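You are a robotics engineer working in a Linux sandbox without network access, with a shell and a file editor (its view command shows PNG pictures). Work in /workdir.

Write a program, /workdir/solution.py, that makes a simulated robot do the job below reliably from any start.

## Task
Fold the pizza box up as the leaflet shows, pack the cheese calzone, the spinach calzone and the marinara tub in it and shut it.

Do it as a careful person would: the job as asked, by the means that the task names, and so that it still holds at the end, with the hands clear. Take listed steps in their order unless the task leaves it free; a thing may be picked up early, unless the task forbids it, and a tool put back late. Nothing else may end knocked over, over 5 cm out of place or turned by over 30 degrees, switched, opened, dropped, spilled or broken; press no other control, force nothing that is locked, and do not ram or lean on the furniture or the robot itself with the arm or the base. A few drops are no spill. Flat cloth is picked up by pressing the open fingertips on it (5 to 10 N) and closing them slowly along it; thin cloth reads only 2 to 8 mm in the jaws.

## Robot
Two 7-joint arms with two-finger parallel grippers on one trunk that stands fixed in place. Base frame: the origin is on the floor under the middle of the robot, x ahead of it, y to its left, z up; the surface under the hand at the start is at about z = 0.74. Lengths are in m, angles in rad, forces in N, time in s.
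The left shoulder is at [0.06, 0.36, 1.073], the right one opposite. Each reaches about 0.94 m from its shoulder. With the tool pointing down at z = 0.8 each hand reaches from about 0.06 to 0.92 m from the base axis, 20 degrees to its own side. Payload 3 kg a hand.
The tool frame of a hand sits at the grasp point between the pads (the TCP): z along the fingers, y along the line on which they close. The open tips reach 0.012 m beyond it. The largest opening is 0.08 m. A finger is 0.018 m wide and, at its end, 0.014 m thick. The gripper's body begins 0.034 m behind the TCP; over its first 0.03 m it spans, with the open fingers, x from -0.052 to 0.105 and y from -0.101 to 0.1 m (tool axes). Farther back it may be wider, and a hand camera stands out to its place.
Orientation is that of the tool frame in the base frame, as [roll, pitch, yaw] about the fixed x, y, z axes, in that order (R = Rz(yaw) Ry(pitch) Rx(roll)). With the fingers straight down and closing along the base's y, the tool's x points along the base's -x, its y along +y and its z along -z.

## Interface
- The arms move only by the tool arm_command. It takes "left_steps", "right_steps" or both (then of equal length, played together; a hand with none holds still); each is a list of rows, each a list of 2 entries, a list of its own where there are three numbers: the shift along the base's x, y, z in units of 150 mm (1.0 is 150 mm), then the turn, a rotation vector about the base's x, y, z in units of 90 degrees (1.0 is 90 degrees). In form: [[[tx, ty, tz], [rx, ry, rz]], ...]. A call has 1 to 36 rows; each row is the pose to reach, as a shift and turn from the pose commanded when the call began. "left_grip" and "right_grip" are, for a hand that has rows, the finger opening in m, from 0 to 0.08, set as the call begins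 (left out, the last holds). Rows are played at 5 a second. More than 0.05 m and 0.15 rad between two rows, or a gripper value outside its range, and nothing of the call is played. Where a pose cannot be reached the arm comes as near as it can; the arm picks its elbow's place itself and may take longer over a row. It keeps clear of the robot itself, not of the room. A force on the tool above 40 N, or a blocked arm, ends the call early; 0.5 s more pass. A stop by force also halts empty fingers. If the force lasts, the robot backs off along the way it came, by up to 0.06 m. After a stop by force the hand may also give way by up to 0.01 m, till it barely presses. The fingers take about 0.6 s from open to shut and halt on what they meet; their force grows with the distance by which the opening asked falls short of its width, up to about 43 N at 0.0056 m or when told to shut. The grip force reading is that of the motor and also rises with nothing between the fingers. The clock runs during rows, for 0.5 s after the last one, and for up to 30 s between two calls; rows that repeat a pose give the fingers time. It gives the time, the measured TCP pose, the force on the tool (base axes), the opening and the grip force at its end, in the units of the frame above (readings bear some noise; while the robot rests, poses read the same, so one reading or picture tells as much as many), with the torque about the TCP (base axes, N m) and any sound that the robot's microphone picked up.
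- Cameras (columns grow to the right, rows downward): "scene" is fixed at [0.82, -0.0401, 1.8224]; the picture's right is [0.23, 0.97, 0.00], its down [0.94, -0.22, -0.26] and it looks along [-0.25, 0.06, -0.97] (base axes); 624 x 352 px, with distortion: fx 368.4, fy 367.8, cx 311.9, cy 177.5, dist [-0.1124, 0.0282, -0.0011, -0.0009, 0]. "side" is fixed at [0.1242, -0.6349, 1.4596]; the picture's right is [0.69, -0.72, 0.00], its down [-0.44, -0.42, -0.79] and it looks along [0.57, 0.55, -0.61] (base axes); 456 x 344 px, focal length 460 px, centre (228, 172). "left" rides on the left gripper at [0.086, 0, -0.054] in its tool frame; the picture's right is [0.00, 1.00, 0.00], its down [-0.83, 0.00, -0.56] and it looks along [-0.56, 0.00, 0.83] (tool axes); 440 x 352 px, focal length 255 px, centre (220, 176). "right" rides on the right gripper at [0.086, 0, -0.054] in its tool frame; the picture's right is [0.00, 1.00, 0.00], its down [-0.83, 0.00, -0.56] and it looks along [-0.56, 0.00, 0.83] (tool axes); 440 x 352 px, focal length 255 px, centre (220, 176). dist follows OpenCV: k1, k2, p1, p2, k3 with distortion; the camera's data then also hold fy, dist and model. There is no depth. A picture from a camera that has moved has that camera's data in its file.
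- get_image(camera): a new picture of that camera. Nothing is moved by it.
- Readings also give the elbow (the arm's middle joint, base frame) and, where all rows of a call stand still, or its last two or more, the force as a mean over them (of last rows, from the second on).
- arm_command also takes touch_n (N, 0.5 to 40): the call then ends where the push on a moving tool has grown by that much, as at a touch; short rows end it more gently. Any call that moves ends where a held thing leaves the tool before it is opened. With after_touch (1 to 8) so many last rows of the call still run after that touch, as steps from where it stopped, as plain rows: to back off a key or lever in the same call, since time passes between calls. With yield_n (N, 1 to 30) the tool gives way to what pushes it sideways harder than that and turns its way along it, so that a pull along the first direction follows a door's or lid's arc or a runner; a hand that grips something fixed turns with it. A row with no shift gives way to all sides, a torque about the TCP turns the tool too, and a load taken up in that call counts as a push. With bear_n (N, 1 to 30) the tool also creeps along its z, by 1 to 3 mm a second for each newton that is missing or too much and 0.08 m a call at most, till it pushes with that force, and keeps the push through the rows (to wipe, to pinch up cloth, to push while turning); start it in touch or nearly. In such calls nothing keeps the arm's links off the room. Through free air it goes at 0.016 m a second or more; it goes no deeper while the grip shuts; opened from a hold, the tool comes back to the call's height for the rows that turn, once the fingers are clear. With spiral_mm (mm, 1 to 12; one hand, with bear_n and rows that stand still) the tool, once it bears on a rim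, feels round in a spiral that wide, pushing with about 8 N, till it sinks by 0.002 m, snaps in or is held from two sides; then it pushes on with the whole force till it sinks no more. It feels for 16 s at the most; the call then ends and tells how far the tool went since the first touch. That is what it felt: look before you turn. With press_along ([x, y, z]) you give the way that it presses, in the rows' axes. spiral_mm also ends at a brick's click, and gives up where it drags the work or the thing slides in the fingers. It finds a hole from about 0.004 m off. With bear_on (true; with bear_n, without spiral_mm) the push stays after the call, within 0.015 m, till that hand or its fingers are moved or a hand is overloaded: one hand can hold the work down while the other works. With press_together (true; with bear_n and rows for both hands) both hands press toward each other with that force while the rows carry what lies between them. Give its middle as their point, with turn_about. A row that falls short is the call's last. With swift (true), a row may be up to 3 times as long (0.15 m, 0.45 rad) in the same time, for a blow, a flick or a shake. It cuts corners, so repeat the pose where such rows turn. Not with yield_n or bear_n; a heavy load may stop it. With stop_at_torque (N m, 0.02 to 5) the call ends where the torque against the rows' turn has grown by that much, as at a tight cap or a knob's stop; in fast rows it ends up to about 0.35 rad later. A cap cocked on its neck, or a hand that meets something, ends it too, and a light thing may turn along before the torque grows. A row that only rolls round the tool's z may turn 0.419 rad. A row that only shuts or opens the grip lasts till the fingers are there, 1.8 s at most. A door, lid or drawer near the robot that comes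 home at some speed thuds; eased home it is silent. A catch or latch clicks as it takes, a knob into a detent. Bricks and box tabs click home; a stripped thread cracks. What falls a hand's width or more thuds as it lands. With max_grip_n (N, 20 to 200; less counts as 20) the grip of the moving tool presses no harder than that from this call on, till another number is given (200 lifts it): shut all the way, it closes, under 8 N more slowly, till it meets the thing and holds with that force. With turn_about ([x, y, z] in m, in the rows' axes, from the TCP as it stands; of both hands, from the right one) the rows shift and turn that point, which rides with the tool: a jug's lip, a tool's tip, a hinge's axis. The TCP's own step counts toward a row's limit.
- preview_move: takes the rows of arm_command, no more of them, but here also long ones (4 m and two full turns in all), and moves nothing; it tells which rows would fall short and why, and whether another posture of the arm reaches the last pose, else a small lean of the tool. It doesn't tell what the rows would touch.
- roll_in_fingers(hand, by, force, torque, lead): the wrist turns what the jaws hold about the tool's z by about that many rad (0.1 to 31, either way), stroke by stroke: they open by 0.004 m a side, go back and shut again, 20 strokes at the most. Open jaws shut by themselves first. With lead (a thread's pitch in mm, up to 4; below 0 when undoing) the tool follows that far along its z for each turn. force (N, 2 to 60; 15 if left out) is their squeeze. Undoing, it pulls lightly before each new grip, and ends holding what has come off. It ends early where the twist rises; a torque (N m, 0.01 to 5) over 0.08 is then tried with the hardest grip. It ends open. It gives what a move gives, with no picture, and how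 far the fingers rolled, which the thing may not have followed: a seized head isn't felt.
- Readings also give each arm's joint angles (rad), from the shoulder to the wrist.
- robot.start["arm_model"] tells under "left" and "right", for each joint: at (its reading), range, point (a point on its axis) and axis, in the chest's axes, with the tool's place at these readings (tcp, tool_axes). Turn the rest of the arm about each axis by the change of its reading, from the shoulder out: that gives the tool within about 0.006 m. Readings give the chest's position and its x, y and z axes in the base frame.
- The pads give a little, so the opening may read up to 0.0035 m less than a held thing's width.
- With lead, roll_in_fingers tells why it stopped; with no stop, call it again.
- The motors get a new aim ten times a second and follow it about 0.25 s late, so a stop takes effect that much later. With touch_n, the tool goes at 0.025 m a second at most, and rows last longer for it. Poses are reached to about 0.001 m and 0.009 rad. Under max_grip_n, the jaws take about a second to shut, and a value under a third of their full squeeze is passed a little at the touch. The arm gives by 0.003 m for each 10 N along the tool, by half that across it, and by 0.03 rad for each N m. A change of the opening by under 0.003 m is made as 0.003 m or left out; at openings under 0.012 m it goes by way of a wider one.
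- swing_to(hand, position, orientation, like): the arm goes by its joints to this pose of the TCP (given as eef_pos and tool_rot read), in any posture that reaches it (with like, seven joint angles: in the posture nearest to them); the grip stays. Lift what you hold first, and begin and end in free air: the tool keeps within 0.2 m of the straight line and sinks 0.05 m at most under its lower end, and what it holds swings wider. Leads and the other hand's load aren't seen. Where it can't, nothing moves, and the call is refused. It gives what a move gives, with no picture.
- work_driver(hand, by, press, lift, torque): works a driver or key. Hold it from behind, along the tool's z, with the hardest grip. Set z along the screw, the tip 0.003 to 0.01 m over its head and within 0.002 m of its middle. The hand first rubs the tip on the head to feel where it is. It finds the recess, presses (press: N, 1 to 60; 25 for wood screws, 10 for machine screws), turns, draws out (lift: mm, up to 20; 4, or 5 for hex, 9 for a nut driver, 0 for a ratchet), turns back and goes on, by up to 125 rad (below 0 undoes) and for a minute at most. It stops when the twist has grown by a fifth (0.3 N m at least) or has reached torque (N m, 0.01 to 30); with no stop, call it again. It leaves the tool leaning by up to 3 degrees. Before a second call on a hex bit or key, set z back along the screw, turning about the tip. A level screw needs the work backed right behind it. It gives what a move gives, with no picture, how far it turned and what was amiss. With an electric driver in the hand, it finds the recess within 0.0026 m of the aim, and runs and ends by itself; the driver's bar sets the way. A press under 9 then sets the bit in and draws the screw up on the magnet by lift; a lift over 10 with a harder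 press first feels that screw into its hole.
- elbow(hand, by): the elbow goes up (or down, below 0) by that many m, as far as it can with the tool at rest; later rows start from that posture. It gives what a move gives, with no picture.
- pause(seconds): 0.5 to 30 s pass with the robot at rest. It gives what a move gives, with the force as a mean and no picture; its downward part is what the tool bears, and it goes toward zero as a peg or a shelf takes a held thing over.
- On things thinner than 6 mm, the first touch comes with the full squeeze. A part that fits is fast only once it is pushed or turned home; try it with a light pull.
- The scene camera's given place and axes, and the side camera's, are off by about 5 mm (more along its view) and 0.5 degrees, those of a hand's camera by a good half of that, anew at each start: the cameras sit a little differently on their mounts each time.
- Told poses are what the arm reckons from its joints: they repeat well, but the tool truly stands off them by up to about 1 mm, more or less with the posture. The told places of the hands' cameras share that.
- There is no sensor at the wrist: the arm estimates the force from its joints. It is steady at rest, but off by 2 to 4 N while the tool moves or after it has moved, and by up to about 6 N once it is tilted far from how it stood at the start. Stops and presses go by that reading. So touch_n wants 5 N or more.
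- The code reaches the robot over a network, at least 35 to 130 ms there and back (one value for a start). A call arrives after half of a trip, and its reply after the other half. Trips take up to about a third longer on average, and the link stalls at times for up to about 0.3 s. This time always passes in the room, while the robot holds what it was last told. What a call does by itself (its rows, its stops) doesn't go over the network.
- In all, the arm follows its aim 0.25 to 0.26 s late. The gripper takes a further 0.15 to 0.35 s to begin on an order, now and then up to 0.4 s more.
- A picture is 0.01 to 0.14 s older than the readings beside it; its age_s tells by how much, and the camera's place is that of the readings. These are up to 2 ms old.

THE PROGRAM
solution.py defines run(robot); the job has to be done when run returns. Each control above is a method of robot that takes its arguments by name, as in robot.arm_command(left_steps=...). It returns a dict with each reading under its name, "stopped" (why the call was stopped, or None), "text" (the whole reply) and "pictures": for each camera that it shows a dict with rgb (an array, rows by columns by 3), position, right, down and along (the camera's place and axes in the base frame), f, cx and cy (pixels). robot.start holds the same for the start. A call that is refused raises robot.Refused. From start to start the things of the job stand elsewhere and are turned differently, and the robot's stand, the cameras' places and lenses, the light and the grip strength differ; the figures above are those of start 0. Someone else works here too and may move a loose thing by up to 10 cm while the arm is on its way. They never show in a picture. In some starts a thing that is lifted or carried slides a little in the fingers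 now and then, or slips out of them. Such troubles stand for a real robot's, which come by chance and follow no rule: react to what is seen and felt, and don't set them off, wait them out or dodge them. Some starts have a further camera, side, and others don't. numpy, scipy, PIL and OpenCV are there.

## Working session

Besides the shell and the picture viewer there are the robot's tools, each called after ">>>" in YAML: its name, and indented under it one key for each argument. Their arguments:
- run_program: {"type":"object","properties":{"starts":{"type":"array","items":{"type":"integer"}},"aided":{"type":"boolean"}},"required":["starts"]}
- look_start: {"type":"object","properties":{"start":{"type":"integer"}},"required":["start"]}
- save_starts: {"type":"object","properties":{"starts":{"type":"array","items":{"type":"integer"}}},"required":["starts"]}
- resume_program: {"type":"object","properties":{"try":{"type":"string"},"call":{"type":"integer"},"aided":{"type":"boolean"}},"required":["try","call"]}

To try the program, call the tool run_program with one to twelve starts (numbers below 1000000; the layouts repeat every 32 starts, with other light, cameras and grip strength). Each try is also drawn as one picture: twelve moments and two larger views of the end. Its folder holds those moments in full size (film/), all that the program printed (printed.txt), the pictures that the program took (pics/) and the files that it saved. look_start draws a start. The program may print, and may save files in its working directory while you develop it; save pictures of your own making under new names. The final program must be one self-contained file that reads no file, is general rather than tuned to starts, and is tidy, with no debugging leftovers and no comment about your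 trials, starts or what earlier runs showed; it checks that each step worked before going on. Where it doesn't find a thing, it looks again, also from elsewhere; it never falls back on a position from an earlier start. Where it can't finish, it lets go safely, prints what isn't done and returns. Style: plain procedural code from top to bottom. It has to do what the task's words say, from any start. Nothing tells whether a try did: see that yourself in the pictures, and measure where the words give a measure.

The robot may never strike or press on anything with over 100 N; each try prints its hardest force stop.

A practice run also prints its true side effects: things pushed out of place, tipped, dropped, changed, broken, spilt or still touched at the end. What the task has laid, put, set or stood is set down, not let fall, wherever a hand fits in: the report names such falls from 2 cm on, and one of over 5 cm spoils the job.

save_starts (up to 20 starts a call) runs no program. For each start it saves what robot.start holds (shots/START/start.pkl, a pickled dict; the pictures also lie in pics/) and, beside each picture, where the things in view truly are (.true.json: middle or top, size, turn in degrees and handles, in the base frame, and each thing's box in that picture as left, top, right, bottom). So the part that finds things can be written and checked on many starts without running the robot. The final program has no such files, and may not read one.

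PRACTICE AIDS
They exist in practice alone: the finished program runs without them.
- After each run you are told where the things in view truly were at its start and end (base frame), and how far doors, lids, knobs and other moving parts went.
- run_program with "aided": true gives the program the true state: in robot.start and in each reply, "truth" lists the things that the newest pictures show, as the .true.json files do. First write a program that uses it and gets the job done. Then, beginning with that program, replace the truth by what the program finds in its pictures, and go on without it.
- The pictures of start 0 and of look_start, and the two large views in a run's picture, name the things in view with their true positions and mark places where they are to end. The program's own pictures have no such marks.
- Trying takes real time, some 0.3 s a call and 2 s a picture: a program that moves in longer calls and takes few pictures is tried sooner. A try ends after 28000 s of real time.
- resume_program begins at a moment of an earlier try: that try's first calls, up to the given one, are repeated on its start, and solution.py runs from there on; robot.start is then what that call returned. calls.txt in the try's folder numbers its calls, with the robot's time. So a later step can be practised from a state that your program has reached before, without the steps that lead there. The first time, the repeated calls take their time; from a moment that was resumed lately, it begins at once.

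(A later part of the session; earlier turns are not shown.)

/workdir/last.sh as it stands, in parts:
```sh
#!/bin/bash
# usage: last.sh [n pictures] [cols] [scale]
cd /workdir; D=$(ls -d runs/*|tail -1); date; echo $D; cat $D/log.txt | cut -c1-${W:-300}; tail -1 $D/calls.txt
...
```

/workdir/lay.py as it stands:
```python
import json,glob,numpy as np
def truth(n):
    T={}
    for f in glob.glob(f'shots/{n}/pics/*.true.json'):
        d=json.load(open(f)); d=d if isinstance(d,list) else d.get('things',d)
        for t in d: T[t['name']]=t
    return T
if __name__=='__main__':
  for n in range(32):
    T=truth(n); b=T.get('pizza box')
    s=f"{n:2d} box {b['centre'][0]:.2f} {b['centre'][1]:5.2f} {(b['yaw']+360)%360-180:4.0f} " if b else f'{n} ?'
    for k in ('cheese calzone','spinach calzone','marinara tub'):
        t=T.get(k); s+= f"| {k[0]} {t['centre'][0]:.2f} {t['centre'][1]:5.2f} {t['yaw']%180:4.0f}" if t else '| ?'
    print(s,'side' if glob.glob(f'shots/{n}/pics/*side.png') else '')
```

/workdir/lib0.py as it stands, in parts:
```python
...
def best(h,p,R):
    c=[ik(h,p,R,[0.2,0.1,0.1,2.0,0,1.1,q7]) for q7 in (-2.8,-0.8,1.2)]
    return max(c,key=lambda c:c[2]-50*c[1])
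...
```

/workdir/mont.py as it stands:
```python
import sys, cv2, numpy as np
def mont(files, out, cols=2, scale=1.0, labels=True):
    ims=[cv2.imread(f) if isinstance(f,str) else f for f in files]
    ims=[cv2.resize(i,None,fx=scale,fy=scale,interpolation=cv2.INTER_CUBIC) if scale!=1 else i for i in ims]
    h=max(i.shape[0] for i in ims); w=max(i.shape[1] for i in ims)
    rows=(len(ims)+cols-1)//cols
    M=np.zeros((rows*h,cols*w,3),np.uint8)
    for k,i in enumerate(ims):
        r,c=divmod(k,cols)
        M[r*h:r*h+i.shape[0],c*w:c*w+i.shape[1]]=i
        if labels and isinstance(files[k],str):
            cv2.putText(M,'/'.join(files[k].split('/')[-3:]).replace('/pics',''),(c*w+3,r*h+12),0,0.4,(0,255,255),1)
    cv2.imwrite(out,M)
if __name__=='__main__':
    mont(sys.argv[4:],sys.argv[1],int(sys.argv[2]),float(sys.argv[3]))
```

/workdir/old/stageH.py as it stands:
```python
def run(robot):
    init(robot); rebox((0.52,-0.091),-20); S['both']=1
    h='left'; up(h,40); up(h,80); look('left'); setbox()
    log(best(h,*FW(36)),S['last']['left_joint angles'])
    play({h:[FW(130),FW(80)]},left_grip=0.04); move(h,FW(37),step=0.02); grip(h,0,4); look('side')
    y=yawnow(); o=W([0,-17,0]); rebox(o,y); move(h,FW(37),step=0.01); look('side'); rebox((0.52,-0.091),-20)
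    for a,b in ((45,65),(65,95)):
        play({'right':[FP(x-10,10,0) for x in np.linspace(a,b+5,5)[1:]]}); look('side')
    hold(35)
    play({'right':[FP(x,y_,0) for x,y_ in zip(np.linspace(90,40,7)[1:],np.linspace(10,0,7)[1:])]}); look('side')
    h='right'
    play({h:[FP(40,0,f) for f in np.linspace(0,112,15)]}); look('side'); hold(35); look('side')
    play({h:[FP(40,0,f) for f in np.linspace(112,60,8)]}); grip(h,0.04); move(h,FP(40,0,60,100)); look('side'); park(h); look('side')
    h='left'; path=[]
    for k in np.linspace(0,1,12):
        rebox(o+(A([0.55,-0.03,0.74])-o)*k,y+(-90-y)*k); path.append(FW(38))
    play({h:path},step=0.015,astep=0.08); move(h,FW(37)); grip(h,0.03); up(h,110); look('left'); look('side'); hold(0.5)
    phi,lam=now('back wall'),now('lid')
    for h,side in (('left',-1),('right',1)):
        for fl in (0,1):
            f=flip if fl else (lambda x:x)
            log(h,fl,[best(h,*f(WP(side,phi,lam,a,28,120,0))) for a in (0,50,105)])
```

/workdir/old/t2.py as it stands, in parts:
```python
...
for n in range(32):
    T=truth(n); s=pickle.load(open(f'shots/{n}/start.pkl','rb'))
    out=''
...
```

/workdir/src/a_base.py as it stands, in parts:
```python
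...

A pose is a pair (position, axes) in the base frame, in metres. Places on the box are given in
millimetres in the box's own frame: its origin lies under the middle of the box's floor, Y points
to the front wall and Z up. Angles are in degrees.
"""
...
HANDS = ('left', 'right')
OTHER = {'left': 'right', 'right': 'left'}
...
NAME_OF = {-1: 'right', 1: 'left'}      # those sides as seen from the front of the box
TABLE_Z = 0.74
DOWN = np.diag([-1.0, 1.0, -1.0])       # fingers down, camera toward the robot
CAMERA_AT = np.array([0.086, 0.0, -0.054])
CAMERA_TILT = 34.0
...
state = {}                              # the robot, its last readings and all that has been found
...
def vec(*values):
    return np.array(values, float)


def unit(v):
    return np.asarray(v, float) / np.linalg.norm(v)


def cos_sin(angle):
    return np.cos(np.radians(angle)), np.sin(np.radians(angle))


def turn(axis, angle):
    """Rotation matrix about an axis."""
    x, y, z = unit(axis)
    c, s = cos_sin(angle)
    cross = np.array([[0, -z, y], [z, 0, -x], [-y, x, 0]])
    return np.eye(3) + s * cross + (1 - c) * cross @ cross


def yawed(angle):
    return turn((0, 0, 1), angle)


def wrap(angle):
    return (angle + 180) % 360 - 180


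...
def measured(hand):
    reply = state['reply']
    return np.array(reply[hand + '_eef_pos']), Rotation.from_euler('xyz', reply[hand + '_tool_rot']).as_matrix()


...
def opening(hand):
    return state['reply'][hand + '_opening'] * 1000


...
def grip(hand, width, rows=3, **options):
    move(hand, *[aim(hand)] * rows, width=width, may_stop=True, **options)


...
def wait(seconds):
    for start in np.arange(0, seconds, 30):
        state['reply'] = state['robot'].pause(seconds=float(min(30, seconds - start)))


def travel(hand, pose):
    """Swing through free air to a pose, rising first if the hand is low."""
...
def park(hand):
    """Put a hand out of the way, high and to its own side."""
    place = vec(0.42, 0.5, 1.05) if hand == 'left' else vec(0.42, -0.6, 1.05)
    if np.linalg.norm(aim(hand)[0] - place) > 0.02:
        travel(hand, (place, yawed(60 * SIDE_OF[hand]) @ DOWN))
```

```bash
cd /workdir; cat > src/b_vision.py <<'E'

# ---------------------------------------------------------------- pictures

def snap(hand):
    """A picture from a hand's camera, with a mask of the pixels that the fingers leave free."""
    wait(0.5)
    return prepared(hand, state['robot'].get_image(camera=hand)['pictures'][hand], measured(hand), opening(hand))


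def prepared(hand, shot, tool, width):
    picture = dict(hand=hand, rgb=shot['rgb'].astype(np.float32), place=np.array(shot['position']),
                   axes=np.column_stack([shot['right'], shot['down'], shot['along']]),
                   focal=shot['f'], centre=vec(shot['cx'], shot['cy']) - 0.5)
    picture['pale'] = cv2.GaussianBlur(picture['rgb'].min(axis=2), (0, 0), 0.6)
    free = np.zeros(picture['pale'].shape, np.uint8)
    free[3:-3, 3:-3] = 1
    for side in (-1, 1):
        finger = [(x, side * (width / 2 + y), z) for x in (-14, 14)
                  for y, z in ((-5, 16), (20, 16), (-5, -34), (34, -34))]
        pixels = project(picture, tool[0] + np.array(finger) / 1000 @ tool[1].T, np.zeros(6))
        cv2.fillConvexPoly(free, cv2.convexHull(pixels.astype(np.int32)), 0)
    picture['free'] = free.astype(np.float32)
    return picture


def project(picture, points, mount=None):
    """Pixels of points; mount is the camera's offset from its told place (mm, then degrees)."""
    mount = state['mount'][picture['hand']] if mount is None else mount
    seen = (points - picture['place']) @ picture['axes'] - mount[:3] / 1000
    seen = seen @ Rotation.from_rotvec(np.radians(mount[3:])).as_matrix()
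    return picture['centre'] + picture['focal'] * seen[..., :2] / np.maximum(seen[..., 2:], 0.02)


def sample(image, pixels):
    """The image's values at pixels given as rows by columns by 2; zero outside it."""
    return cv2.remap(image, pixels.astype(np.float32), None, cv2.INTER_LINEAR)


def view_pose(target, distance, heading, slant):
    """Hand pose whose camera sees the target clear of the fingers, looking toward heading at a slant from above."""
    c, s = cos_sin(slant)
    axes = yawed(heading) @ turn((0, 1, 0), CAMERA_TILT - slant - 8) @ DOWN
    return target - distance * yawed(heading) @ vec(s, 0, -c) - axes @ CAMERA_AT, axes


def view(hand, target, distance, heading, slant):
    park(OTHER[hand])
    travel(hand, view_pose(target, distance, heading, slant))
    if opening(hand) < 75:
        grip(hand, 80)
    return snap(hand)


# ---------------------------------------------------------------- seeing the box

def blank_panels():
    """The panels of the flat blank: name, parent, a point of the hinge, the way away from it, convex outlines."""
    def band(half, y0, y1):
        return [(-half, y0), (half, y0), (half, y1), (-half, y1)]

    tabs = [[(s * 33, 207), (s * 67, 207), (s * 67, 210), (s * 33, 210)] for s in (-1, 1)]
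    panels = [('floor', None, (0, 0), (0, 1), [band(91.5, -96.6, 96.6)]),
              ('front wall', 'floor', (0, 96.6), (0, 1), [band(91.5, 96.6, 149.6)]),
              ('wall top', 'front wall', (0, 149.6), (0, 1), [band(88, 149.6, 156.4)]),
              ('inner wall', 'wall top', (0, 156.4), (0, 1), [band(85.3, 156.4, 207)] + tabs),
              ('back wall', 'floor', (0, -96.6), (0, -1), [band(91.5, -96.6, -149.5)]),
              ('lid', 'back wall', (0, -149.5), (0, -1), [band(87, -149.5, -332.6)]),
              ('lid flap', 'lid', (0, -332.6), (0, -1), [[(-81, -332.6), (81, -332.6), (70, -377.3), (-70, -377.3)]])]
    wing = [(87, -157), (104, -163), (118, -175), (127, -190), (131, -206), (131, -308), (87, -325)]
    ear = [(94, 93.2), (142, 93.2), (142, 134), (132, 153), (94, 153)]
    for s, name in NAME_OF.items():
        wall = [(s * x, y) for x, y in ((91.5, -93.2), (143.5, -93.2), (143.5, 93.2), (91.5, 93.2))]
        panels.append((name + ' side', 'floor', (s * 91.5, 0), (s, 0), [wall]))
        panels.append((name + ' lid wing', 'lid', (s * 87, 0), (s, 0), [[(s * x, y) for x, y in wing]]))
        for end in (-1, 1):
            panels.append((ear_name(s, end), name + ' side', (0, end * 93.2), (0, end),
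                           [[(s * x, end * y) for x, y in ear]]))
    return panels


def ear_name(side, end):
    return NAME_OF[side] + (' front ear' if end > 0 else ' back ear')


PANELS = blank_panels()


def box_slabs(guess):
    """The corners (base frame) of every piece of card; guess gives x, y (mm), yaw and the folds' angles."""
    frames = {None: (vec(guess['x'], guess['y'], TABLE_Z * 1000 + 1.5), yawed(guess['yaw']))}
    slabs = []
    for name, parent, hinge, (dx, dy), outlines in PANELS:
        place, axes = frames[parent]
        pivot, folded = vec(*hinge, 0), axes @ turn((dy, -dx, 0), guess.get(name, 0))
        frames[name] = place + (axes - folded) @ pivot, folded
        for outline in outlines:
            corners = np.array([(x, y, z) for z in (-1.5, 1.5) for x, y in outline])
            slabs.append((frames[name][0] + corners @ folded.T) / 1000)
    return slabs


def silhouette(picture, slabs, spacing=0.005):
    """Points on the box's outline in a picture, as weights of the slabs' corners, and the outward directions."""
    corners = np.vstack(slabs)
    pixels = project(picture, corners)
    weights, normals, hulls, first = [], [], [], 0
    for slab in slabs:
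        ring = first + cv2.convexHull(pixels[first:first + len(slab)].astype(np.float32), returnPoints=False)[:, 0]
        along = pixels[np.roll(ring, -1)] - pixels[ring]
        outward = np.column_stack([along[:, 1], -along[:, 0]]) / (np.linalg.norm(along, axis=1)[:, None] + 1e-9)
        hulls.append((outward, np.sum(outward * pixels[ring], axis=1)))
        for a, b, normal in zip(ring, np.roll(ring, -1), outward):
            count = int(np.linalg.norm(corners[a] - corners[b]) / spacing)
            for part in (np.arange(count) + 0.5) / max(count, 1):
                weights.append(np.zeros(len(corners)))
                weights[-1][[a, b]] = 1 - part, part
                normals.append(normal)
        first += len(slab)
    weights, normals = np.array(weights), np.array(normals)
    points = project(picture, weights @ corners)
    open_air = np.ones(len(points), bool)
    for (outward, offsets), reach in itertools.product(hulls, (1, 4)):
        open_air &= ((points + reach * normals) @ outward.T - offsets).max(axis=1) > 0
    return weights[open_air], normals[open_air]


def outline_score(picture, guess, shifts, reach):
    """For each shift (m) of the guessed box: how well its outline parts pale card from a darker ground."""
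    slabs = box_slabs(guess)
    weights, normals = silhouette(picture, slabs, 0.005 if len(shifts) == 1 else 0.012)
    pixels = project(picture, weights @ np.vstack(slabs) + shifts[:, None])
    pale = cv2.GaussianBlur(picture['pale'], (0, 0), reach / 2.5)
    inside, outside = sample(pale, pixels - reach * normals), sample(pale, pixels + reach * normals)
    seen = sample(picture['free'], pixels - reach * normals) * sample(picture['free'], pixels + reach * normals)
    return np.sum(seen * (np.clip((inside - outside) / (0.3 * inside + 1), 0, 1) - 0.35), axis=1)


def edge_offsets(picture, pixels, normals, reach):
    """How far outward of each pixel the card's edge lies, whether there is one, and whether the pixel is in view."""
    offsets = np.arange(-reach - 1, reach + 1.25, 0.25)
    lines = pixels[:, None] + offsets[:, None] * normals[:, None]
    profile = sample(picture['pale'], lines)
    drop = profile[:, :-8] - profile[:, 8:]
    offsets, rows = offsets[4:-4], np.arange(len(pixels))
    peak = np.argmax(drop * (1 - 0.4 * np.abs(offsets) / reach), axis=1)
    near = np.clip(drop - 0.6 * drop[rows, peak][:, None], 0, None) * (np.abs(offsets - offsets[peak][:, None]) < 1.6)
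    seen = sample(picture['free'], lines).min(axis=1) > 0.99
    return near @ offsets / (near.sum(axis=1) + 1e-9), seen & (drop[rows, peak] > 6 + 0.08 * profile[rows, peak]), seen


def fit_outline(pictures, guess, spreads, reaches=(8, 5, 3, 2, 2)):
    """Adjust the values named in spreads, each about that uncertain, till the outline lies on the card's edges.

    Returns the new guess and the share of the visible outline that fits. Values named (hand, 0..5) are the
    offsets of that hand's camera."""
    names, spread = list(spreads), np.array(list(spreads.values()))
    prior = np.array([guess[name] for name in names], float)
    values = prior.copy()

    def pixels_for(values, outlines):
        trial = {**guess, **dict(zip(names, values))}
        corners = np.vstack(box_slabs(trial))
        mounts = {hand: vec(*[trial.get((hand, k), state['mount'][hand][k]) for k in range(6)]) for hand in HANDS}
        return [project(picture, weights @ corners, mounts[picture['hand']])
                for picture, (weights, _) in zip(pictures, outlines)]

    for reach in reaches:
        slabs = box_slabs({**guess, **dict(zip(names, values))})
        outlines = [silhouette(picture, slabs) for picture in pictures]
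        pixels, normals = pixels_for(values, outlines), [outward for _, outward in outlines]
        edges = [edge_offsets(*each, reach) for each in zip(pictures, pixels, normals)]
        miss, found, seen = (np.concatenate(part) for part in zip(*edges))
        slopes = np.column_stack([
            np.sum((np.vstack(pixels_for(values + nudge, outlines)) - np.vstack(pixels)) * np.vstack(normals), axis=1)
            for nudge in 0.1 * np.eye(len(names))]) / 0.1
        change = np.zeros(len(names))
        for _ in range(5):
            trust = found / (1 + ((miss - slopes @ change) / (0.25 * reach)) ** 2) ** 2
            change = np.linalg.solve(slopes.T * trust @ slopes + np.diag(spread ** -2.0),
                                     slopes.T * trust @ miss + (prior - values) / spread ** 2)
        values = values + change
    fitting = found & (np.abs(miss - slopes @ change) < 1.2)
    return {**guess, **dict(zip(names, values))}, fitting.sum() / max(seen.sum(), 100)


def likely_places(pictures, guess, span, spin):
    """The best few guesses for the box within span (mm) and spin (degrees) of this one."""
    steps = np.linspace(-span, span, 2 * int(np.ceil(span / 10)) + 1)
    shifts = np.array([(x, y, 0) for x in steps for y in steps])
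    found = []
    for yaw in guess['yaw'] + np.arange(-spin, spin + 1, 3):
        score = sum(outline_score(picture, {**guess, 'yaw': yaw}, shifts / 1000, 6) for picture in pictures)
        x, y, _ = shifts[np.argmax(score)]
        found.append((score.max(), {**guess, 'x': guess['x'] + x, 'y': guess['y'] + y, 'yaw': wrap(yaw)}))
    return [place for _, place in sorted(found, key=lambda each: -each[0])[:1 if span < 50 else 4]]


def likely_folds(pictures, guess, names):
    """The guess with the named folds at the angles that suit the pictures best."""
    for name in names:
        trials = [guess] + [{**guess, name: angle} for angle in range(0, 100, 3)]
        scores = [sum(outline_score(picture, trial, np.zeros((1, 3)), 2)[0] for picture in pictures) for trial in trials]
        scores[0] += 3
        guess = trials[np.argmax(scores)]
    return guess


def fit_box(pictures, measure, span, spin):
    """The box's place and folds that suit the pictures best, and the share of its outline that fits."""
    x, y, yaw = state['box']
    guess = {'x': x * 1000, 'y': y * 1000, 'yaw': yaw, **state['folds']}
    spreads = {'x': 20, 'y': 20, 'yaw': 5, **{name: 2 for name, angle in state['folds'].items() if angle}}
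    fits = [fit_outline(pictures, place, spreads) for place in likely_places(pictures, guess, span, spin)]
    guess, share = max(fits, key=lambda fit: fit[1])
    if not measure:
        return guess, share
    guess = likely_folds(pictures, {**guess, **state['folds']}, measure)
    return fit_outline(pictures, guess, {**spreads, **dict.fromkeys(measure, 6)}, (4, 3, 2, 2))

E
cat > tv.py <<'E'
import sys,time,pickle,json,glob
exec(open('src/a_base.py').read()); exec(open('src/b_vision.py').read())
from lay import truth
np.set_printoptions(precision=2,suppress=True,linewidth=160)
def draw(pic,g,sc=2):
    im=cv2.resize(pic['rgb'][:,:,::-1].astype(np.uint8),None,fx=sc,fy=sc,interpolation=cv2.INTER_CUBIC)
    sl=box_slabs(g); w,n=silhouette(pic,sl); px=project(pic,w@np.vstack(sl)); m,f,s=edge_offsets(pic,px,n,2)
    for p,mm,ff,ss in zip(px,m,f,s):
        if ss: cv2.circle(im,tuple(int(v*16) for v in (p+.5)*sc-.5),20,(0,255,0) if ff and abs(mm)<0.6 else (0,255,255) if ff and abs(mm)<1.2 else (0,0,255),-1,cv2.LINE_AA,4)
    c,_=cv2.findContours((pic['free']<.5).astype(np.uint8),cv2.RETR_LIST,cv2.CHAIN_APPROX_SIMPLE); cv2.drawContours(im,[x*sc for x in c],-1,(255,0,0),1)
    return im
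def reset():
    state.update(mount={h:np.zeros(6) for h in HANDS},folds={p[0]:0 for p in PANELS[1:]},box=(0.65,-0.15,0))
def startpic(n,h):
    s=pickle.load(open(f'shots/{n}/start.pkl','rb')); state['reply']=s
    return prepared(h,s['pictures'][h],measured(h),opening(h))
E
cat > t1.py <<'E'
exec(open('tv.py').read())
import mont
ims=[]
for n in range(0,32,2):
    reset(); pics=[startpic(n,h) for h in HANDS]; t=time.time()
    g,sh=fit_box(pics,(),200,180); b=truth(n)['pizza box']
    print(n,vec(g['x']-b['centre'][0]*1000,g['y']-b['centre'][1]*1000,wrap(g['yaw']-b['yaw']-180)),round(sh,2),round(time.time()-t,1))
    if n in(4,10): 
        g,sh=fit_outline(pics[1:],g,{'x':9,'y':9,'yaw':3,**{('right',k):3 if k<3 else .4 for k in range(6)}}) if g.update({('right',k):0 for k in range(6)}) is None else 0
        state['mount']['right']=vec(*[g['right',k] for k in range(6)]); print(state['mount']['right'],sh); ims.append(draw(pics[1],g))
mont.mont(ims,'m.png',2)
E
python3 t1.py
```

```text
0 [ 2.25  0.21 -0.98] 0.66 4.2
2 [-3.91 -4.22 -0.32] 0.68 4.3
4 [-1.41  2.87 -0.29] 0.51 4.3
[ 0.05 -2.1   3.57  0.2  -0.14 -0.1 ] 0.8155339805825242
6 [-0.12 -0.57  0.03] 0.93 4.0
8 [-0.86  1.51 -0.39] 0.74 4.0
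10 [-4.85 -2.26  0.67] 0.67 4.0
[-0.32 -2.16  3.47 -0.07 -0.06 -0.01] 0.9649122807017544
12 [ 0.52 -1.27  0.45] 0.56 3.9
14 [ 3.05 -0.69  0.12] 0.67 4.1
16 [ 2.34 -3.07  0.75] 0.51 3.9
18 [ 5.97 -0.31 -0.44] 0.57 3.9
20 [ 5.07 -5.31  0.16] 0.74 4.1
22 [-0.71 -5.38 -0.09] 0.44 4.0
24 [ 5.56 -0.79 -0.15] 0.75 4.0
26 [ 1.33  1.07 -0.51] 0.74 4.1
28 [-4.04 -3.32  0.67] 0.81 4.1
30 [ 3.44  0.99 -0.13] 0.82 4.3
```

View /workdir/m.png

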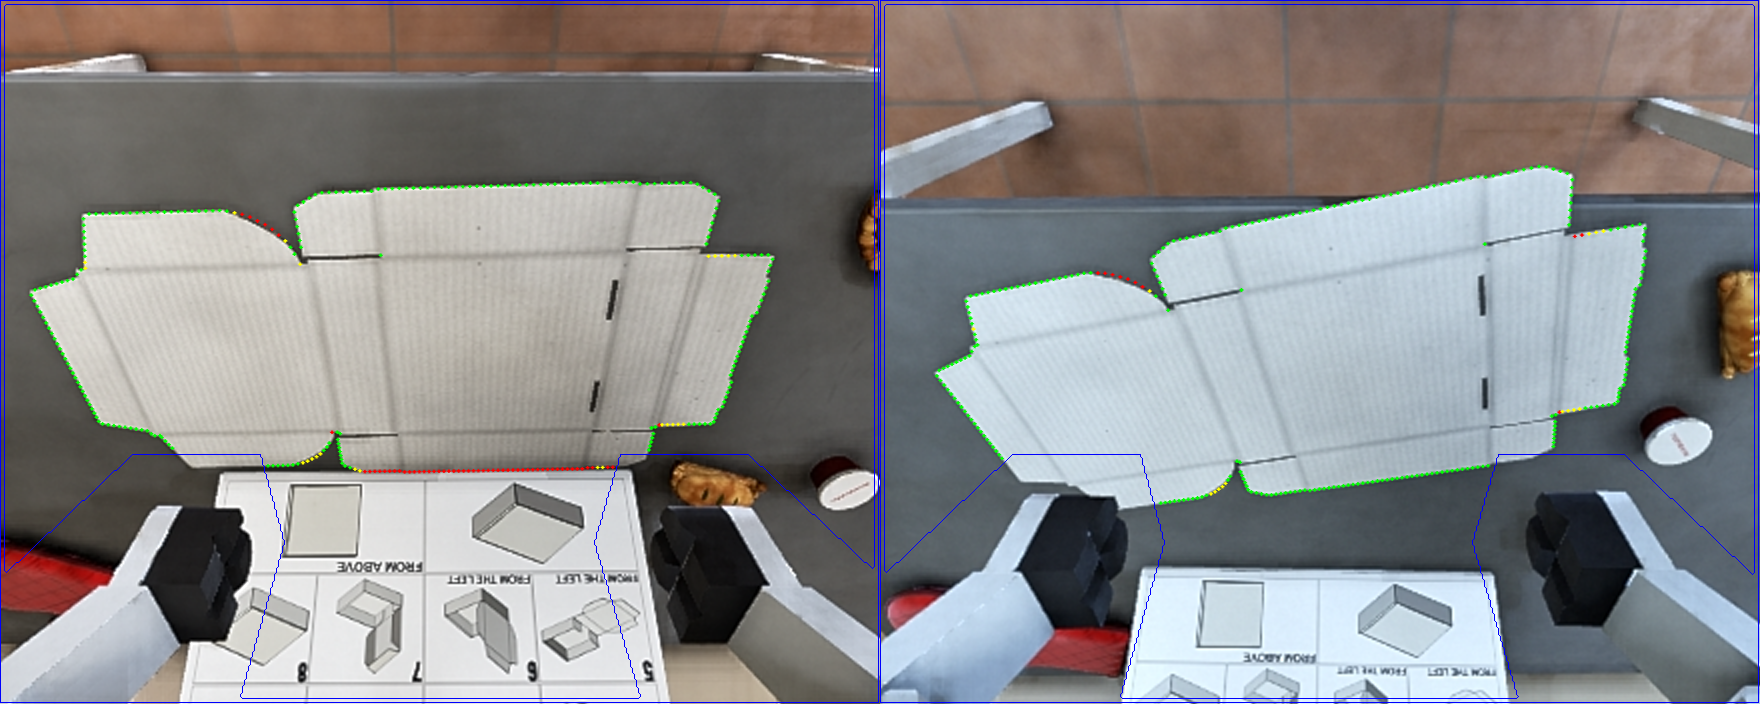

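```bash
cd /workdir; sed -i 's/for x in (-14, 14)$/for x in (-12, 12)/; s/((-5, 16), (20, 16), (-5, -34), (34, -34))/((-4, 14), (18, 14), (-4, -34), (32, -34))/' src/b_vision.py; cat > t1.py <<'E'
exec(open('tv.py').read())
import collections
res=collections.defaultdict(list); H=[]; E=[]
flat=np.vstack(box_slabs({'x':0,'y':0,'yaw':0}))*1000
for n in range(32):
  for h in HANDS:
    reset(); pic=startpic(n,h); b=truth(n)['pizza box']
    g={'x':b['centre'][0]*1000,'y':b['centre'][1]*1000,'yaw':b['yaw']+180,**{(h,k):0 for k in range(6)}}; g0=dict(g)
    sl=box_slabs(g); w,nn=silhouette(pic,sl); px=project(pic,w@np.vstack(sl)); m,f,s=edge_offsets(pic,px,nn,2)
    if s.sum()<200: continue
    g,sh=fit_outline([pic],g,{'x':9,'y':9,'yaw':3,**{(h,k):5 if k<3 else .6 for k in range(6)}})
    M=state['mount'][h]=vec(*[g[h,k] for k in range(6)]); d=pic['axes']@M[:3]; H.append(np.r_[d[2],M[3:],g['x']-g0['x']-d[0],g['y']-g0['y']-d[1]])
    sl=box_slabs(g); w,nn=silhouette(pic,sl); P=w@np.vstack(sl); px=project(pic,P); m,f,s=edge_offsets(pic,px,nn,3)
    for wi,mi,fi,p,ni in zip(w,m,f,P,nn):
        if not fi: continue
        a,b_=np.nonzero(wi)[0]; A_,B_=flat[a,:2],flat[b_,:2]
        if tuple(A_)>tuple(B_): A_,B_=B_,A_
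        t=unit(B_-A_); nw=yawed(g['yaw'])@vec(t[1],-t[0],0); k=abs((project(pic,p+nw*0.001)-project(pic,p))@ni)
        res[tuple(np.r_[A_,B_].round(1))+(round(flat[a,2]-740),)].append((mi/k,mi))
H=np.array(H); print(len(H),H.mean(0),H.std(0))
for k in sorted(res):
    if len(res[k])>25: print([float(x) for x in k],len(res[k]),np.median(res[k],axis=0))
E
python3 t1.py
```

```text
29 [-1.99  0.22 -0.07 -0.04 -2.28 -0.81] [3.19 0.22 0.18 0.12 3.36 1.89]
[-143.5, -93.2, -143.5, 93.2, 0.0] 879 [0.13 0.11]
[-143.5, -93.2, -143.5, 93.2, 3.0] 37 [0.12 0.13]
[-142.0, -134.0, -142.0, -93.2, 0.0] 200 [-0.27 -0.21]
[-142.0, -134.0, -132.0, -153.0, 0.0] 60 [-0.33 -0.25]
[-142.0, -134.0, -132.0, -153.0, 3.0] 41 [-0.16 -0.13]
[-142.0, 93.2, -142.0, 134.0, 0.0] 180 [-0.34 -0.28]
[-142.0, 134.0, -132.0, 153.0, 0.0] 44 [-0.05 -0.03]
[-142.0, 134.0, -132.0, 153.0, 3.0] 44 [-0.23 -0.23]
[-132.0, -153.0, -94.0, -153.0, 3.0] 168 [0.05 0.04]
[-132.0, 153.0, -94.0, 153.0, 3.0] 160 [0.11 0.08]
[-131.0, -308.0, -131.0, -206.0, 0.0] 477 [0.04 0.03]
[-131.0, -308.0, -87.0, -325.0, 3.0] 187 [0.6 0.4]
[-131.0, -206.0, -127.0, -190.0, 0.0] 78 [-1.74 -1.3 ]
[-127.0, -190.0, -118.0, -175.0, 0.0] 78 [-3.39 -2.36]
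[-118.0, -175.0, -104.0, -163.0, 0.0] 82 [-2.19 -1.39]
[-104.0, -163.0, -87.0, -157.0, 0.0] 62 [0.72 0.47]
[-91.5, -149.5, 91.5, -149.5, 3.0] 37 [0.54 0.31]
[-91.5, 149.6, 91.5, 149.6, 3.0] 27 [0.07 0.04]
[-87.0, -332.6, -87.0, -149.5, 0.0] 67 [0.46 0.28]
[-87.0, -332.6, 87.0, -332.6, 3.0] 44 [-0.27 -0.13]
[-85.3, 156.4, -85.3, 207.0, 0.0] 216 [0.95 0.65]
[-85.3, 207.0, 85.3, 207.0, 3.0] 447 [0. 0.]
[-81.0, -332.6, -70.0, -377.3, 0.0] 150 [0.29 0.17]
[-81.0, -332.6, -70.0, -377.3, 3.0] 26 [1.54 1.45]
[-70.0, -377.3, 70.0, -377.3, 3.0] 550 [-0.32 -0.16]
[-67.0, 210.0, -33.0, 210.0, 3.0] 115 [-0.06 -0.03]
[33.0, 210.0, 67.0, 210.0, 3.0] 150 [-0.22 -0.13]
[70.0, -377.3, 81.0, -332.6, 3.0] 163 [0.51 0.21]
[85.3, 156.4, 85.3, 207.0, 3.0] 244 [1.59 0.75]
[87.0, -332.6, 87.0, -149.5, 3.0] 71 [0.19 0.09]
[87.0, -325.0, 131.0, -308.0, 3.0] 167 [-0.12 -0.05]
[88.0, 149.6, 88.0, 156.4, 3.0] 26 [-0.08 -0.03]
[94.0, -153.0, 132.0, -153.0, 3.0] 186 [-0.16 -0.08]
[94.0, 153.0, 132.0, 153.0, 3.0] 166 [-0.24 -0.13]
[104.0, -163.0, 118.0, -175.0, 3.0] 87 [-0.74 -0.38]
[118.0, -175.0, 127.0, -190.0, 3.0] 84 [-2.39 -1.09]
[127.0, -190.0, 131.0, -206.0, 3.0] 84 [-0.76 -0.32]
[131.0, -308.0, 131.0, -206.0, 3.0] 440 [0.44 0.18]
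[132.0, -153.0, 142.0, -134.0, 3.0] 116 [-0.36 -0.14]
[132.0, 153.0, 142.0, 134.0, 3.0] 87 [-0.57 -0.23]
[142.0, -134.0, 142.0, -93.2, 3.0] 231 [-0.14 -0.06]
[142.0, 93.2, 142.0, 134.0, 3.0] 193 [-0.27 -0.11]
[143.5, -93.2, 143.5, 93.2, 3.0] 1016 [0.19 0.07]
```

```bash
cd /workdir; python3 - <<'E'
s=open('src/b_vision.py').read()
s=s.replace("[(87, -157), (104, -163), (118, -175), (127, -190), (131, -206), (131, -308), (87, -325)]","[(87, -156.5), (104, -163.5), (116, -176), (125, -191), (131, -208), (131, -308), (87, -325)]")
s=s.replace("band(85.3, 156.4, 207)","band(86.3, 156.4, 207)")
open('src/b_vision.py','w').write(s)
E
cat > src/c_table.py <<'E'

# ---------------------------------------------------------------- seeing the table and the food

CELL = 0.002
PLAN = np.dstack(np.meshgrid(np.arange(0.3, 1.06, CELL), np.arange(-0.56, 0.62, CELL), indexing='ij'))
FOOD = {'calzone': dict(count=2, half_length=0.029, radius=0.023, grasp_z=0.021, width=46.0, force=2.8),
        'tub': dict(count=1, half_length=0.0, radius=0.027, grasp_z=0.024, width=54.0, force=5.0)}


def plan_view(picture, height):
    """The picture laid out on a level plane above the table, white-balanced, and the cells that it shows."""
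    pixels = project(picture, np.dstack([PLAN, np.full(PLAN.shape[:2], TABLE_Z + height)]))
    colour, seen = sample(picture['rgb'], pixels) + 4, sample(picture['free'], pixels) > 0.99
    tint = colour[seen] / colour[seen].mean(axis=1, keepdims=True)
    greyest = np.ptp(tint, axis=1) <= np.percentile(np.ptp(tint, axis=1), 50)
    return colour / np.median(tint[greyest], axis=0), seen


def on_table(margin=0.0):
    return (PLAN[..., 0] > state['edge'] + margin) & (PLAN[..., 1] < state['end'] - margin)


def table_borders(picture):
    """The x of the table's near edge and the y of its left end, from a picture taken above its left part."""
    colour, seen = plan_view(picture, 0)
    grey = seen & (np.ptp(colour, axis=2) < 0.2 * colour.mean(axis=2))
    table = grey & (colour.min(axis=2) < 1.5 * np.percentile(colour.min(axis=2)[grey], 40))
    beyond = seen & ~grey

    def border(table, beyond, places):
        depth = 8
        outer, inner = (cv2.blur(mask.astype(np.float32), (1, depth), anchor=(0, anchor))
                        for mask, anchor in ((beyond, depth - 1), (table, 0)))
        crossing = outer * inner
        row = np.argmax(crossing.sum(axis=1))
        columns = crossing[row] > 0.5
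        if columns.sum() < 25:
            return None
        return places[row - depth] + (places[1] - places[0]) * (
            np.median(beyond[row - depth:row + depth, columns].sum(axis=0)) - 0.5)

    edge = border(table, beyond, PLAN[:, 0, 0])
    end = border(table.T[::-1], (seen & ~table).T[::-1] & (PLAN[0, ::-1, 1:] > picture['place'][1]), PLAN[0, ::-1, 1])
    return edge, PLAN[..., 1][table].max() if end is None else end


def find_calzones(picture, height):
    """Golden-brown patches of the right size. The yaw runs along one, with its straight side to the left."""
    colour, seen = plan_view(picture, height)
    red, green, blue = np.moveaxis(colour, 2, 0)
    golden = seen & on_table(0.004) & (red - blue > 0.22 * (red + blue)) & (green - blue > 0.25 * (red - blue))
    golden = cv2.morphologyEx(golden.astype(np.uint8), cv2.MORPH_CLOSE, np.ones((3, 3), np.uint8))
    golden = cv2.morphologyEx(golden, cv2.MORPH_OPEN, np.ones((3, 3), np.uint8))
    count, labels = cv2.connectedComponents(golden)
    rim = cv2.dilate((~seen).astype(np.uint8), np.ones((5, 5), np.uint8)) > 0
    found = []
    for label in range(1, count):
        cells = PLAN[labels == label]
        if not 2000e-6 < len(cells) * CELL ** 2 < 6000e-6 or rim[labels == label].any():
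            continue
        middle = cells.mean(axis=0)
        along = np.linalg.svd(cells - middle, full_matrices=False)[2][0]
        axes = np.array([along, (-along[1], along[0])])
        local = (cells - middle) @ axes.T
        low, high = np.percentile(local, (0.5, 99.5), axis=0)
        if 0.08 < high[0] - low[0] < 0.13:
            way = along * np.sign(np.mean(local[:, 0] ** 2 * local[:, 1]))
            found.append(dict(kind='calzone', at=middle + (low + high) / 2 @ axes,
                              yaw=np.degrees(np.arctan2(way[1], way[0]))))
    return found


def find_tub(picture, height):
    """A white disc of the lid's size, ringed by a darker ground or by the tub's own red wall."""
    colour, seen = plan_view(picture, height)
    pale = cv2.GaussianBlur(colour.min(axis=2), (0, 0), 0.7)
    red = (colour[..., 0] > 1.5 * colour[..., 1:].max(axis=2)) & (colour[..., 1] < 1.35 * colour[..., 2])

    def ring(image, radius):
        shifts = [np.round(vec(*cos_sin(angle)) * radius / CELL).astype(int) for angle in range(0, 360, 15)]
        return np.array([np.roll(image, shift, axis=(0, 1)) for shift in shifts])

    inside, outside = ring(pale, 0.0235), ring(pale, 0.0305)
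    score = np.clip((inside - outside) / (0.4 * inside), 0, 1).mean(axis=0)
    score += np.minimum(ring(red & seen, 0.0305).mean(axis=0), 0.3)
    score *= ring(seen, 0.0305).all(axis=0) & on_table(0.01) & (inside.min(axis=0) > 0.7 * inside.max(axis=0))
    best = np.unravel_index(np.argmax(score), score.shape)
    if score[best] < 0.6:
        return []
    near = (np.linalg.norm(PLAN - PLAN[best], axis=2) < 0.01) * np.clip(score - 0.8 * score[best], 0, None)
    return [dict(kind='tub', at=np.tensordot(near, PLAN, 2) / near.sum(), yaw=0.0, score=score[best])]


def find_food(picture):
    found = find_calzones(picture, 0.012) + find_tub(picture, 0.029)
    for item in found:
        item['range'] = np.linalg.norm(item['at'] - picture['place'][:2])
    return found

E
sed -i "s/exec(open('src\/b_vision.py').read())/exec(open('src\/b_vision.py').read()); exec(open('src\/c_table.py').read())/" tv.py
cat > t1.py <<'E'
exec(open('tv.py').read())
import mont
ims=[]
for n in range(32):
  T=truth(n); out=f'{n}'
  for h in HANDS:
    reset(); pic=startpic(n,h); state.update(edge=0.5 if 0 else 0.45,end=0.6)
    if h=='left':
        e=table_borders(pic); out+=f" cam {pic['place'][:2]} edge {e[0] and round(e[0],3)} {e[1]:.3f}"
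        if e[0]: state.update(edge=e[0],end=e[1])
    for it in find_food(pic):
        c=min((t for k,t in T.items() if it['kind'] in k),key=lambda t:np.linalg.norm(it['at']-t['centre'][:2]))
        out+=f" {h[0]}{it['kind'][0]}{(it['at']-c['centre'][:2])*1000}".replace('  ',' ')+(f"{wrap(it['yaw']-c['yaw']):.0f}" if it['kind']=='calzone' else f"s{it['score']:.2f}")
  print(out)
print([k for k in T]); print([T[k] for k in T if 'leaf' in k or 'mitt' in k])
E
sed -i 's/precision=2/precision=1/' tv.py; sed -i "s/cam {pic\['place'\]\[:2\]}/cam {pic['place'][:2]*100}/" t1.py; time python3 t1.py
```

```text
0 cam [40.4 38.9] edge 0.447 0.547 lc[-2.2 5.7]-180 lt[-7.5 4. ]s1.17
1 cam [46.9 14.3] edge 0.729 0.451 lt[-4.6 -0.1]s1.07
2 cam [56.6 17.7] edge 0.677 0.403 lt[2.8 0.7]s1.06
3 cam [42.6 17.8] edge 0.495 0.441 lc[-2.3 -0.8]180 lc[-5. -2.7]179 lt[-4.4 -4. ]s1.12
4 cam [53.1 11.8] edge 0.861 0.347
5 cam [40.1 20.3] edge 0.493 0.547 lc[-0.1 0.6]178 lc[-3.4 0.3]178 lt[-7.8 0.6]s1.11
6 cam [48.7 17.3] edge 0.527 0.451 lc[-2.2 1.4]178 lt[-4.7 1.8]s1.17 rc[-1.7 -4.9]-178
7 cam [41.6 11.5] edge 0.447 0.399 lc[-2.6 5.8]-180 lc[-1.9 2.4]179 lt[-8.  4.7]s1.18 rt[3.3 3. ]s0.99
8 cam [55.6 18.7] edge None 0.501 lc[0.1 2.7]179 lt[-1. 2.]s1.00 rc[-2.8 -2.3]-176
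9 cam [49.5 20. ] edge None 0.451 lc[-0.3 1.1]-180 lt[-1.9 1.1]s1.16
10 cam [52.1 25.6] edge 0.751 0.449 rc[-125.1 -318.8]67 rt[-7.6 2.7]s1.00
11 cam [56.6 20.4] edge 0.649 0.399 lt[-2.1 7.4]s1.21 rc[-163.1 -296.4]-178 rc[-160.8 -183. ]171
12 cam [53.3 32.2] edge 0.769 0.449 rc[ 0.1 -2.8]-177
13 cam [49.3 22.8] edge 0.721 0.620 lc[ 2.1 -0.4]-178
14 cam [45.5 18.3] edge 0.659 0.447 lt[-6. -0.]s1.18
15 cam [51.4 14.6] edge 0.699 0.403 lc[2.9 1.2]178
16 cam [43.1 20.3] edge 0.447 0.451 lc[-2.7 0.2]179 lt[-1. 1.]s1.12
17 cam [40.8 22.6] edge 0.447 0.545 lc[-3.1 -5.1]-180 lc[-4.4 -5.3]-176 lt[-3. -3.]s1.00
18 cam [43.8 31.5] edge 0.693 0.499
19 cam [40.2 26.1] edge 0.493 0.549 lc[-2.5 1.6]179 lc[-10.2 -0.5]-173 rt[-3.6 1.1]s1.21
20 cam [51.1 32.1] edge 0.551 0.505 lc[4.3 4.2]-178 lc[5.9 5. ]179 rc[-150.8 -345.3]171 rt[ 0.9 -7.6]s1.04
21 cam [44.2 19.4] edge 0.489 0.351 lc[-8.3 1.8]179 lc[-11.2  1.7]-178
22 cam [48.2 24.5] edge 0.497 0.503 lc[-3.1 2.5]180 lc[-2.9 3.4]-179 lt[-1.1 2.2]s0.93
23 cam [39.3 19.3] edge 0.451 0.347 lc[2.5 0.2]180 lc[ 2.5 -1.4]-180 lt[ 4.3 -2.9]s0.97
24 cam [45.6  8.2] edge None 0.351 lc[ 0.9 -1.6]-180 lc[ 2.5 -0.8]178 lt[ 3.4 -0.3]s0.94
25 cam [52.5 31.9] edge 0.746 0.493 lt[-7.3 -0.3]s1.13
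26 cam [51.2 19.2] edge 0.703 0.401 lc[ 1.4 -3.4]177
27 cam [46.7 20.3] edge 0.727 0.445 lt[ 1.6 -1.8]s0.98
28 cam [39.9 22.4] edge 0.445 0.449 lc[-2.1 -2.8]180 lc[ 0.7 -3.1]-179 lt[-0.4 -1.5]s1.01
29 cam [41.7 10.5] edge 0.447 0.451 lc[-0.8 3.5]180 lc[-0.6 2.1]179 lt[-0.3 2.3]s1.12
30 cam [43.8 17.6] edge 0.445 0.501 lc[-2.2 0.2]180 lc[-3.7 -0.9]-179 lt[-3. -0.]s1.00
31 cam [46.5 27.6] edge 0.711 0.453 lt[-5.5 3.6]s1.16 rt[6.2 9.6]s0.95
['pizza box', 'cheese calzone', 'pizza box inside', 'spinach calzone', 'marinara tub', 'pizza box right back ear', 'pizza box back wall', 'pizza box right side', 'pizza box right lid wing', 'pizza box lid', 'pizza box inner wall', 'pizza box left back ear', 'pizza box right front ear', 'pizza box left side', 'pizza box wall top', 'pizza box front wall']
[]
real	0m8.669s
user	0m8.336s
sys	0m0.784s
```

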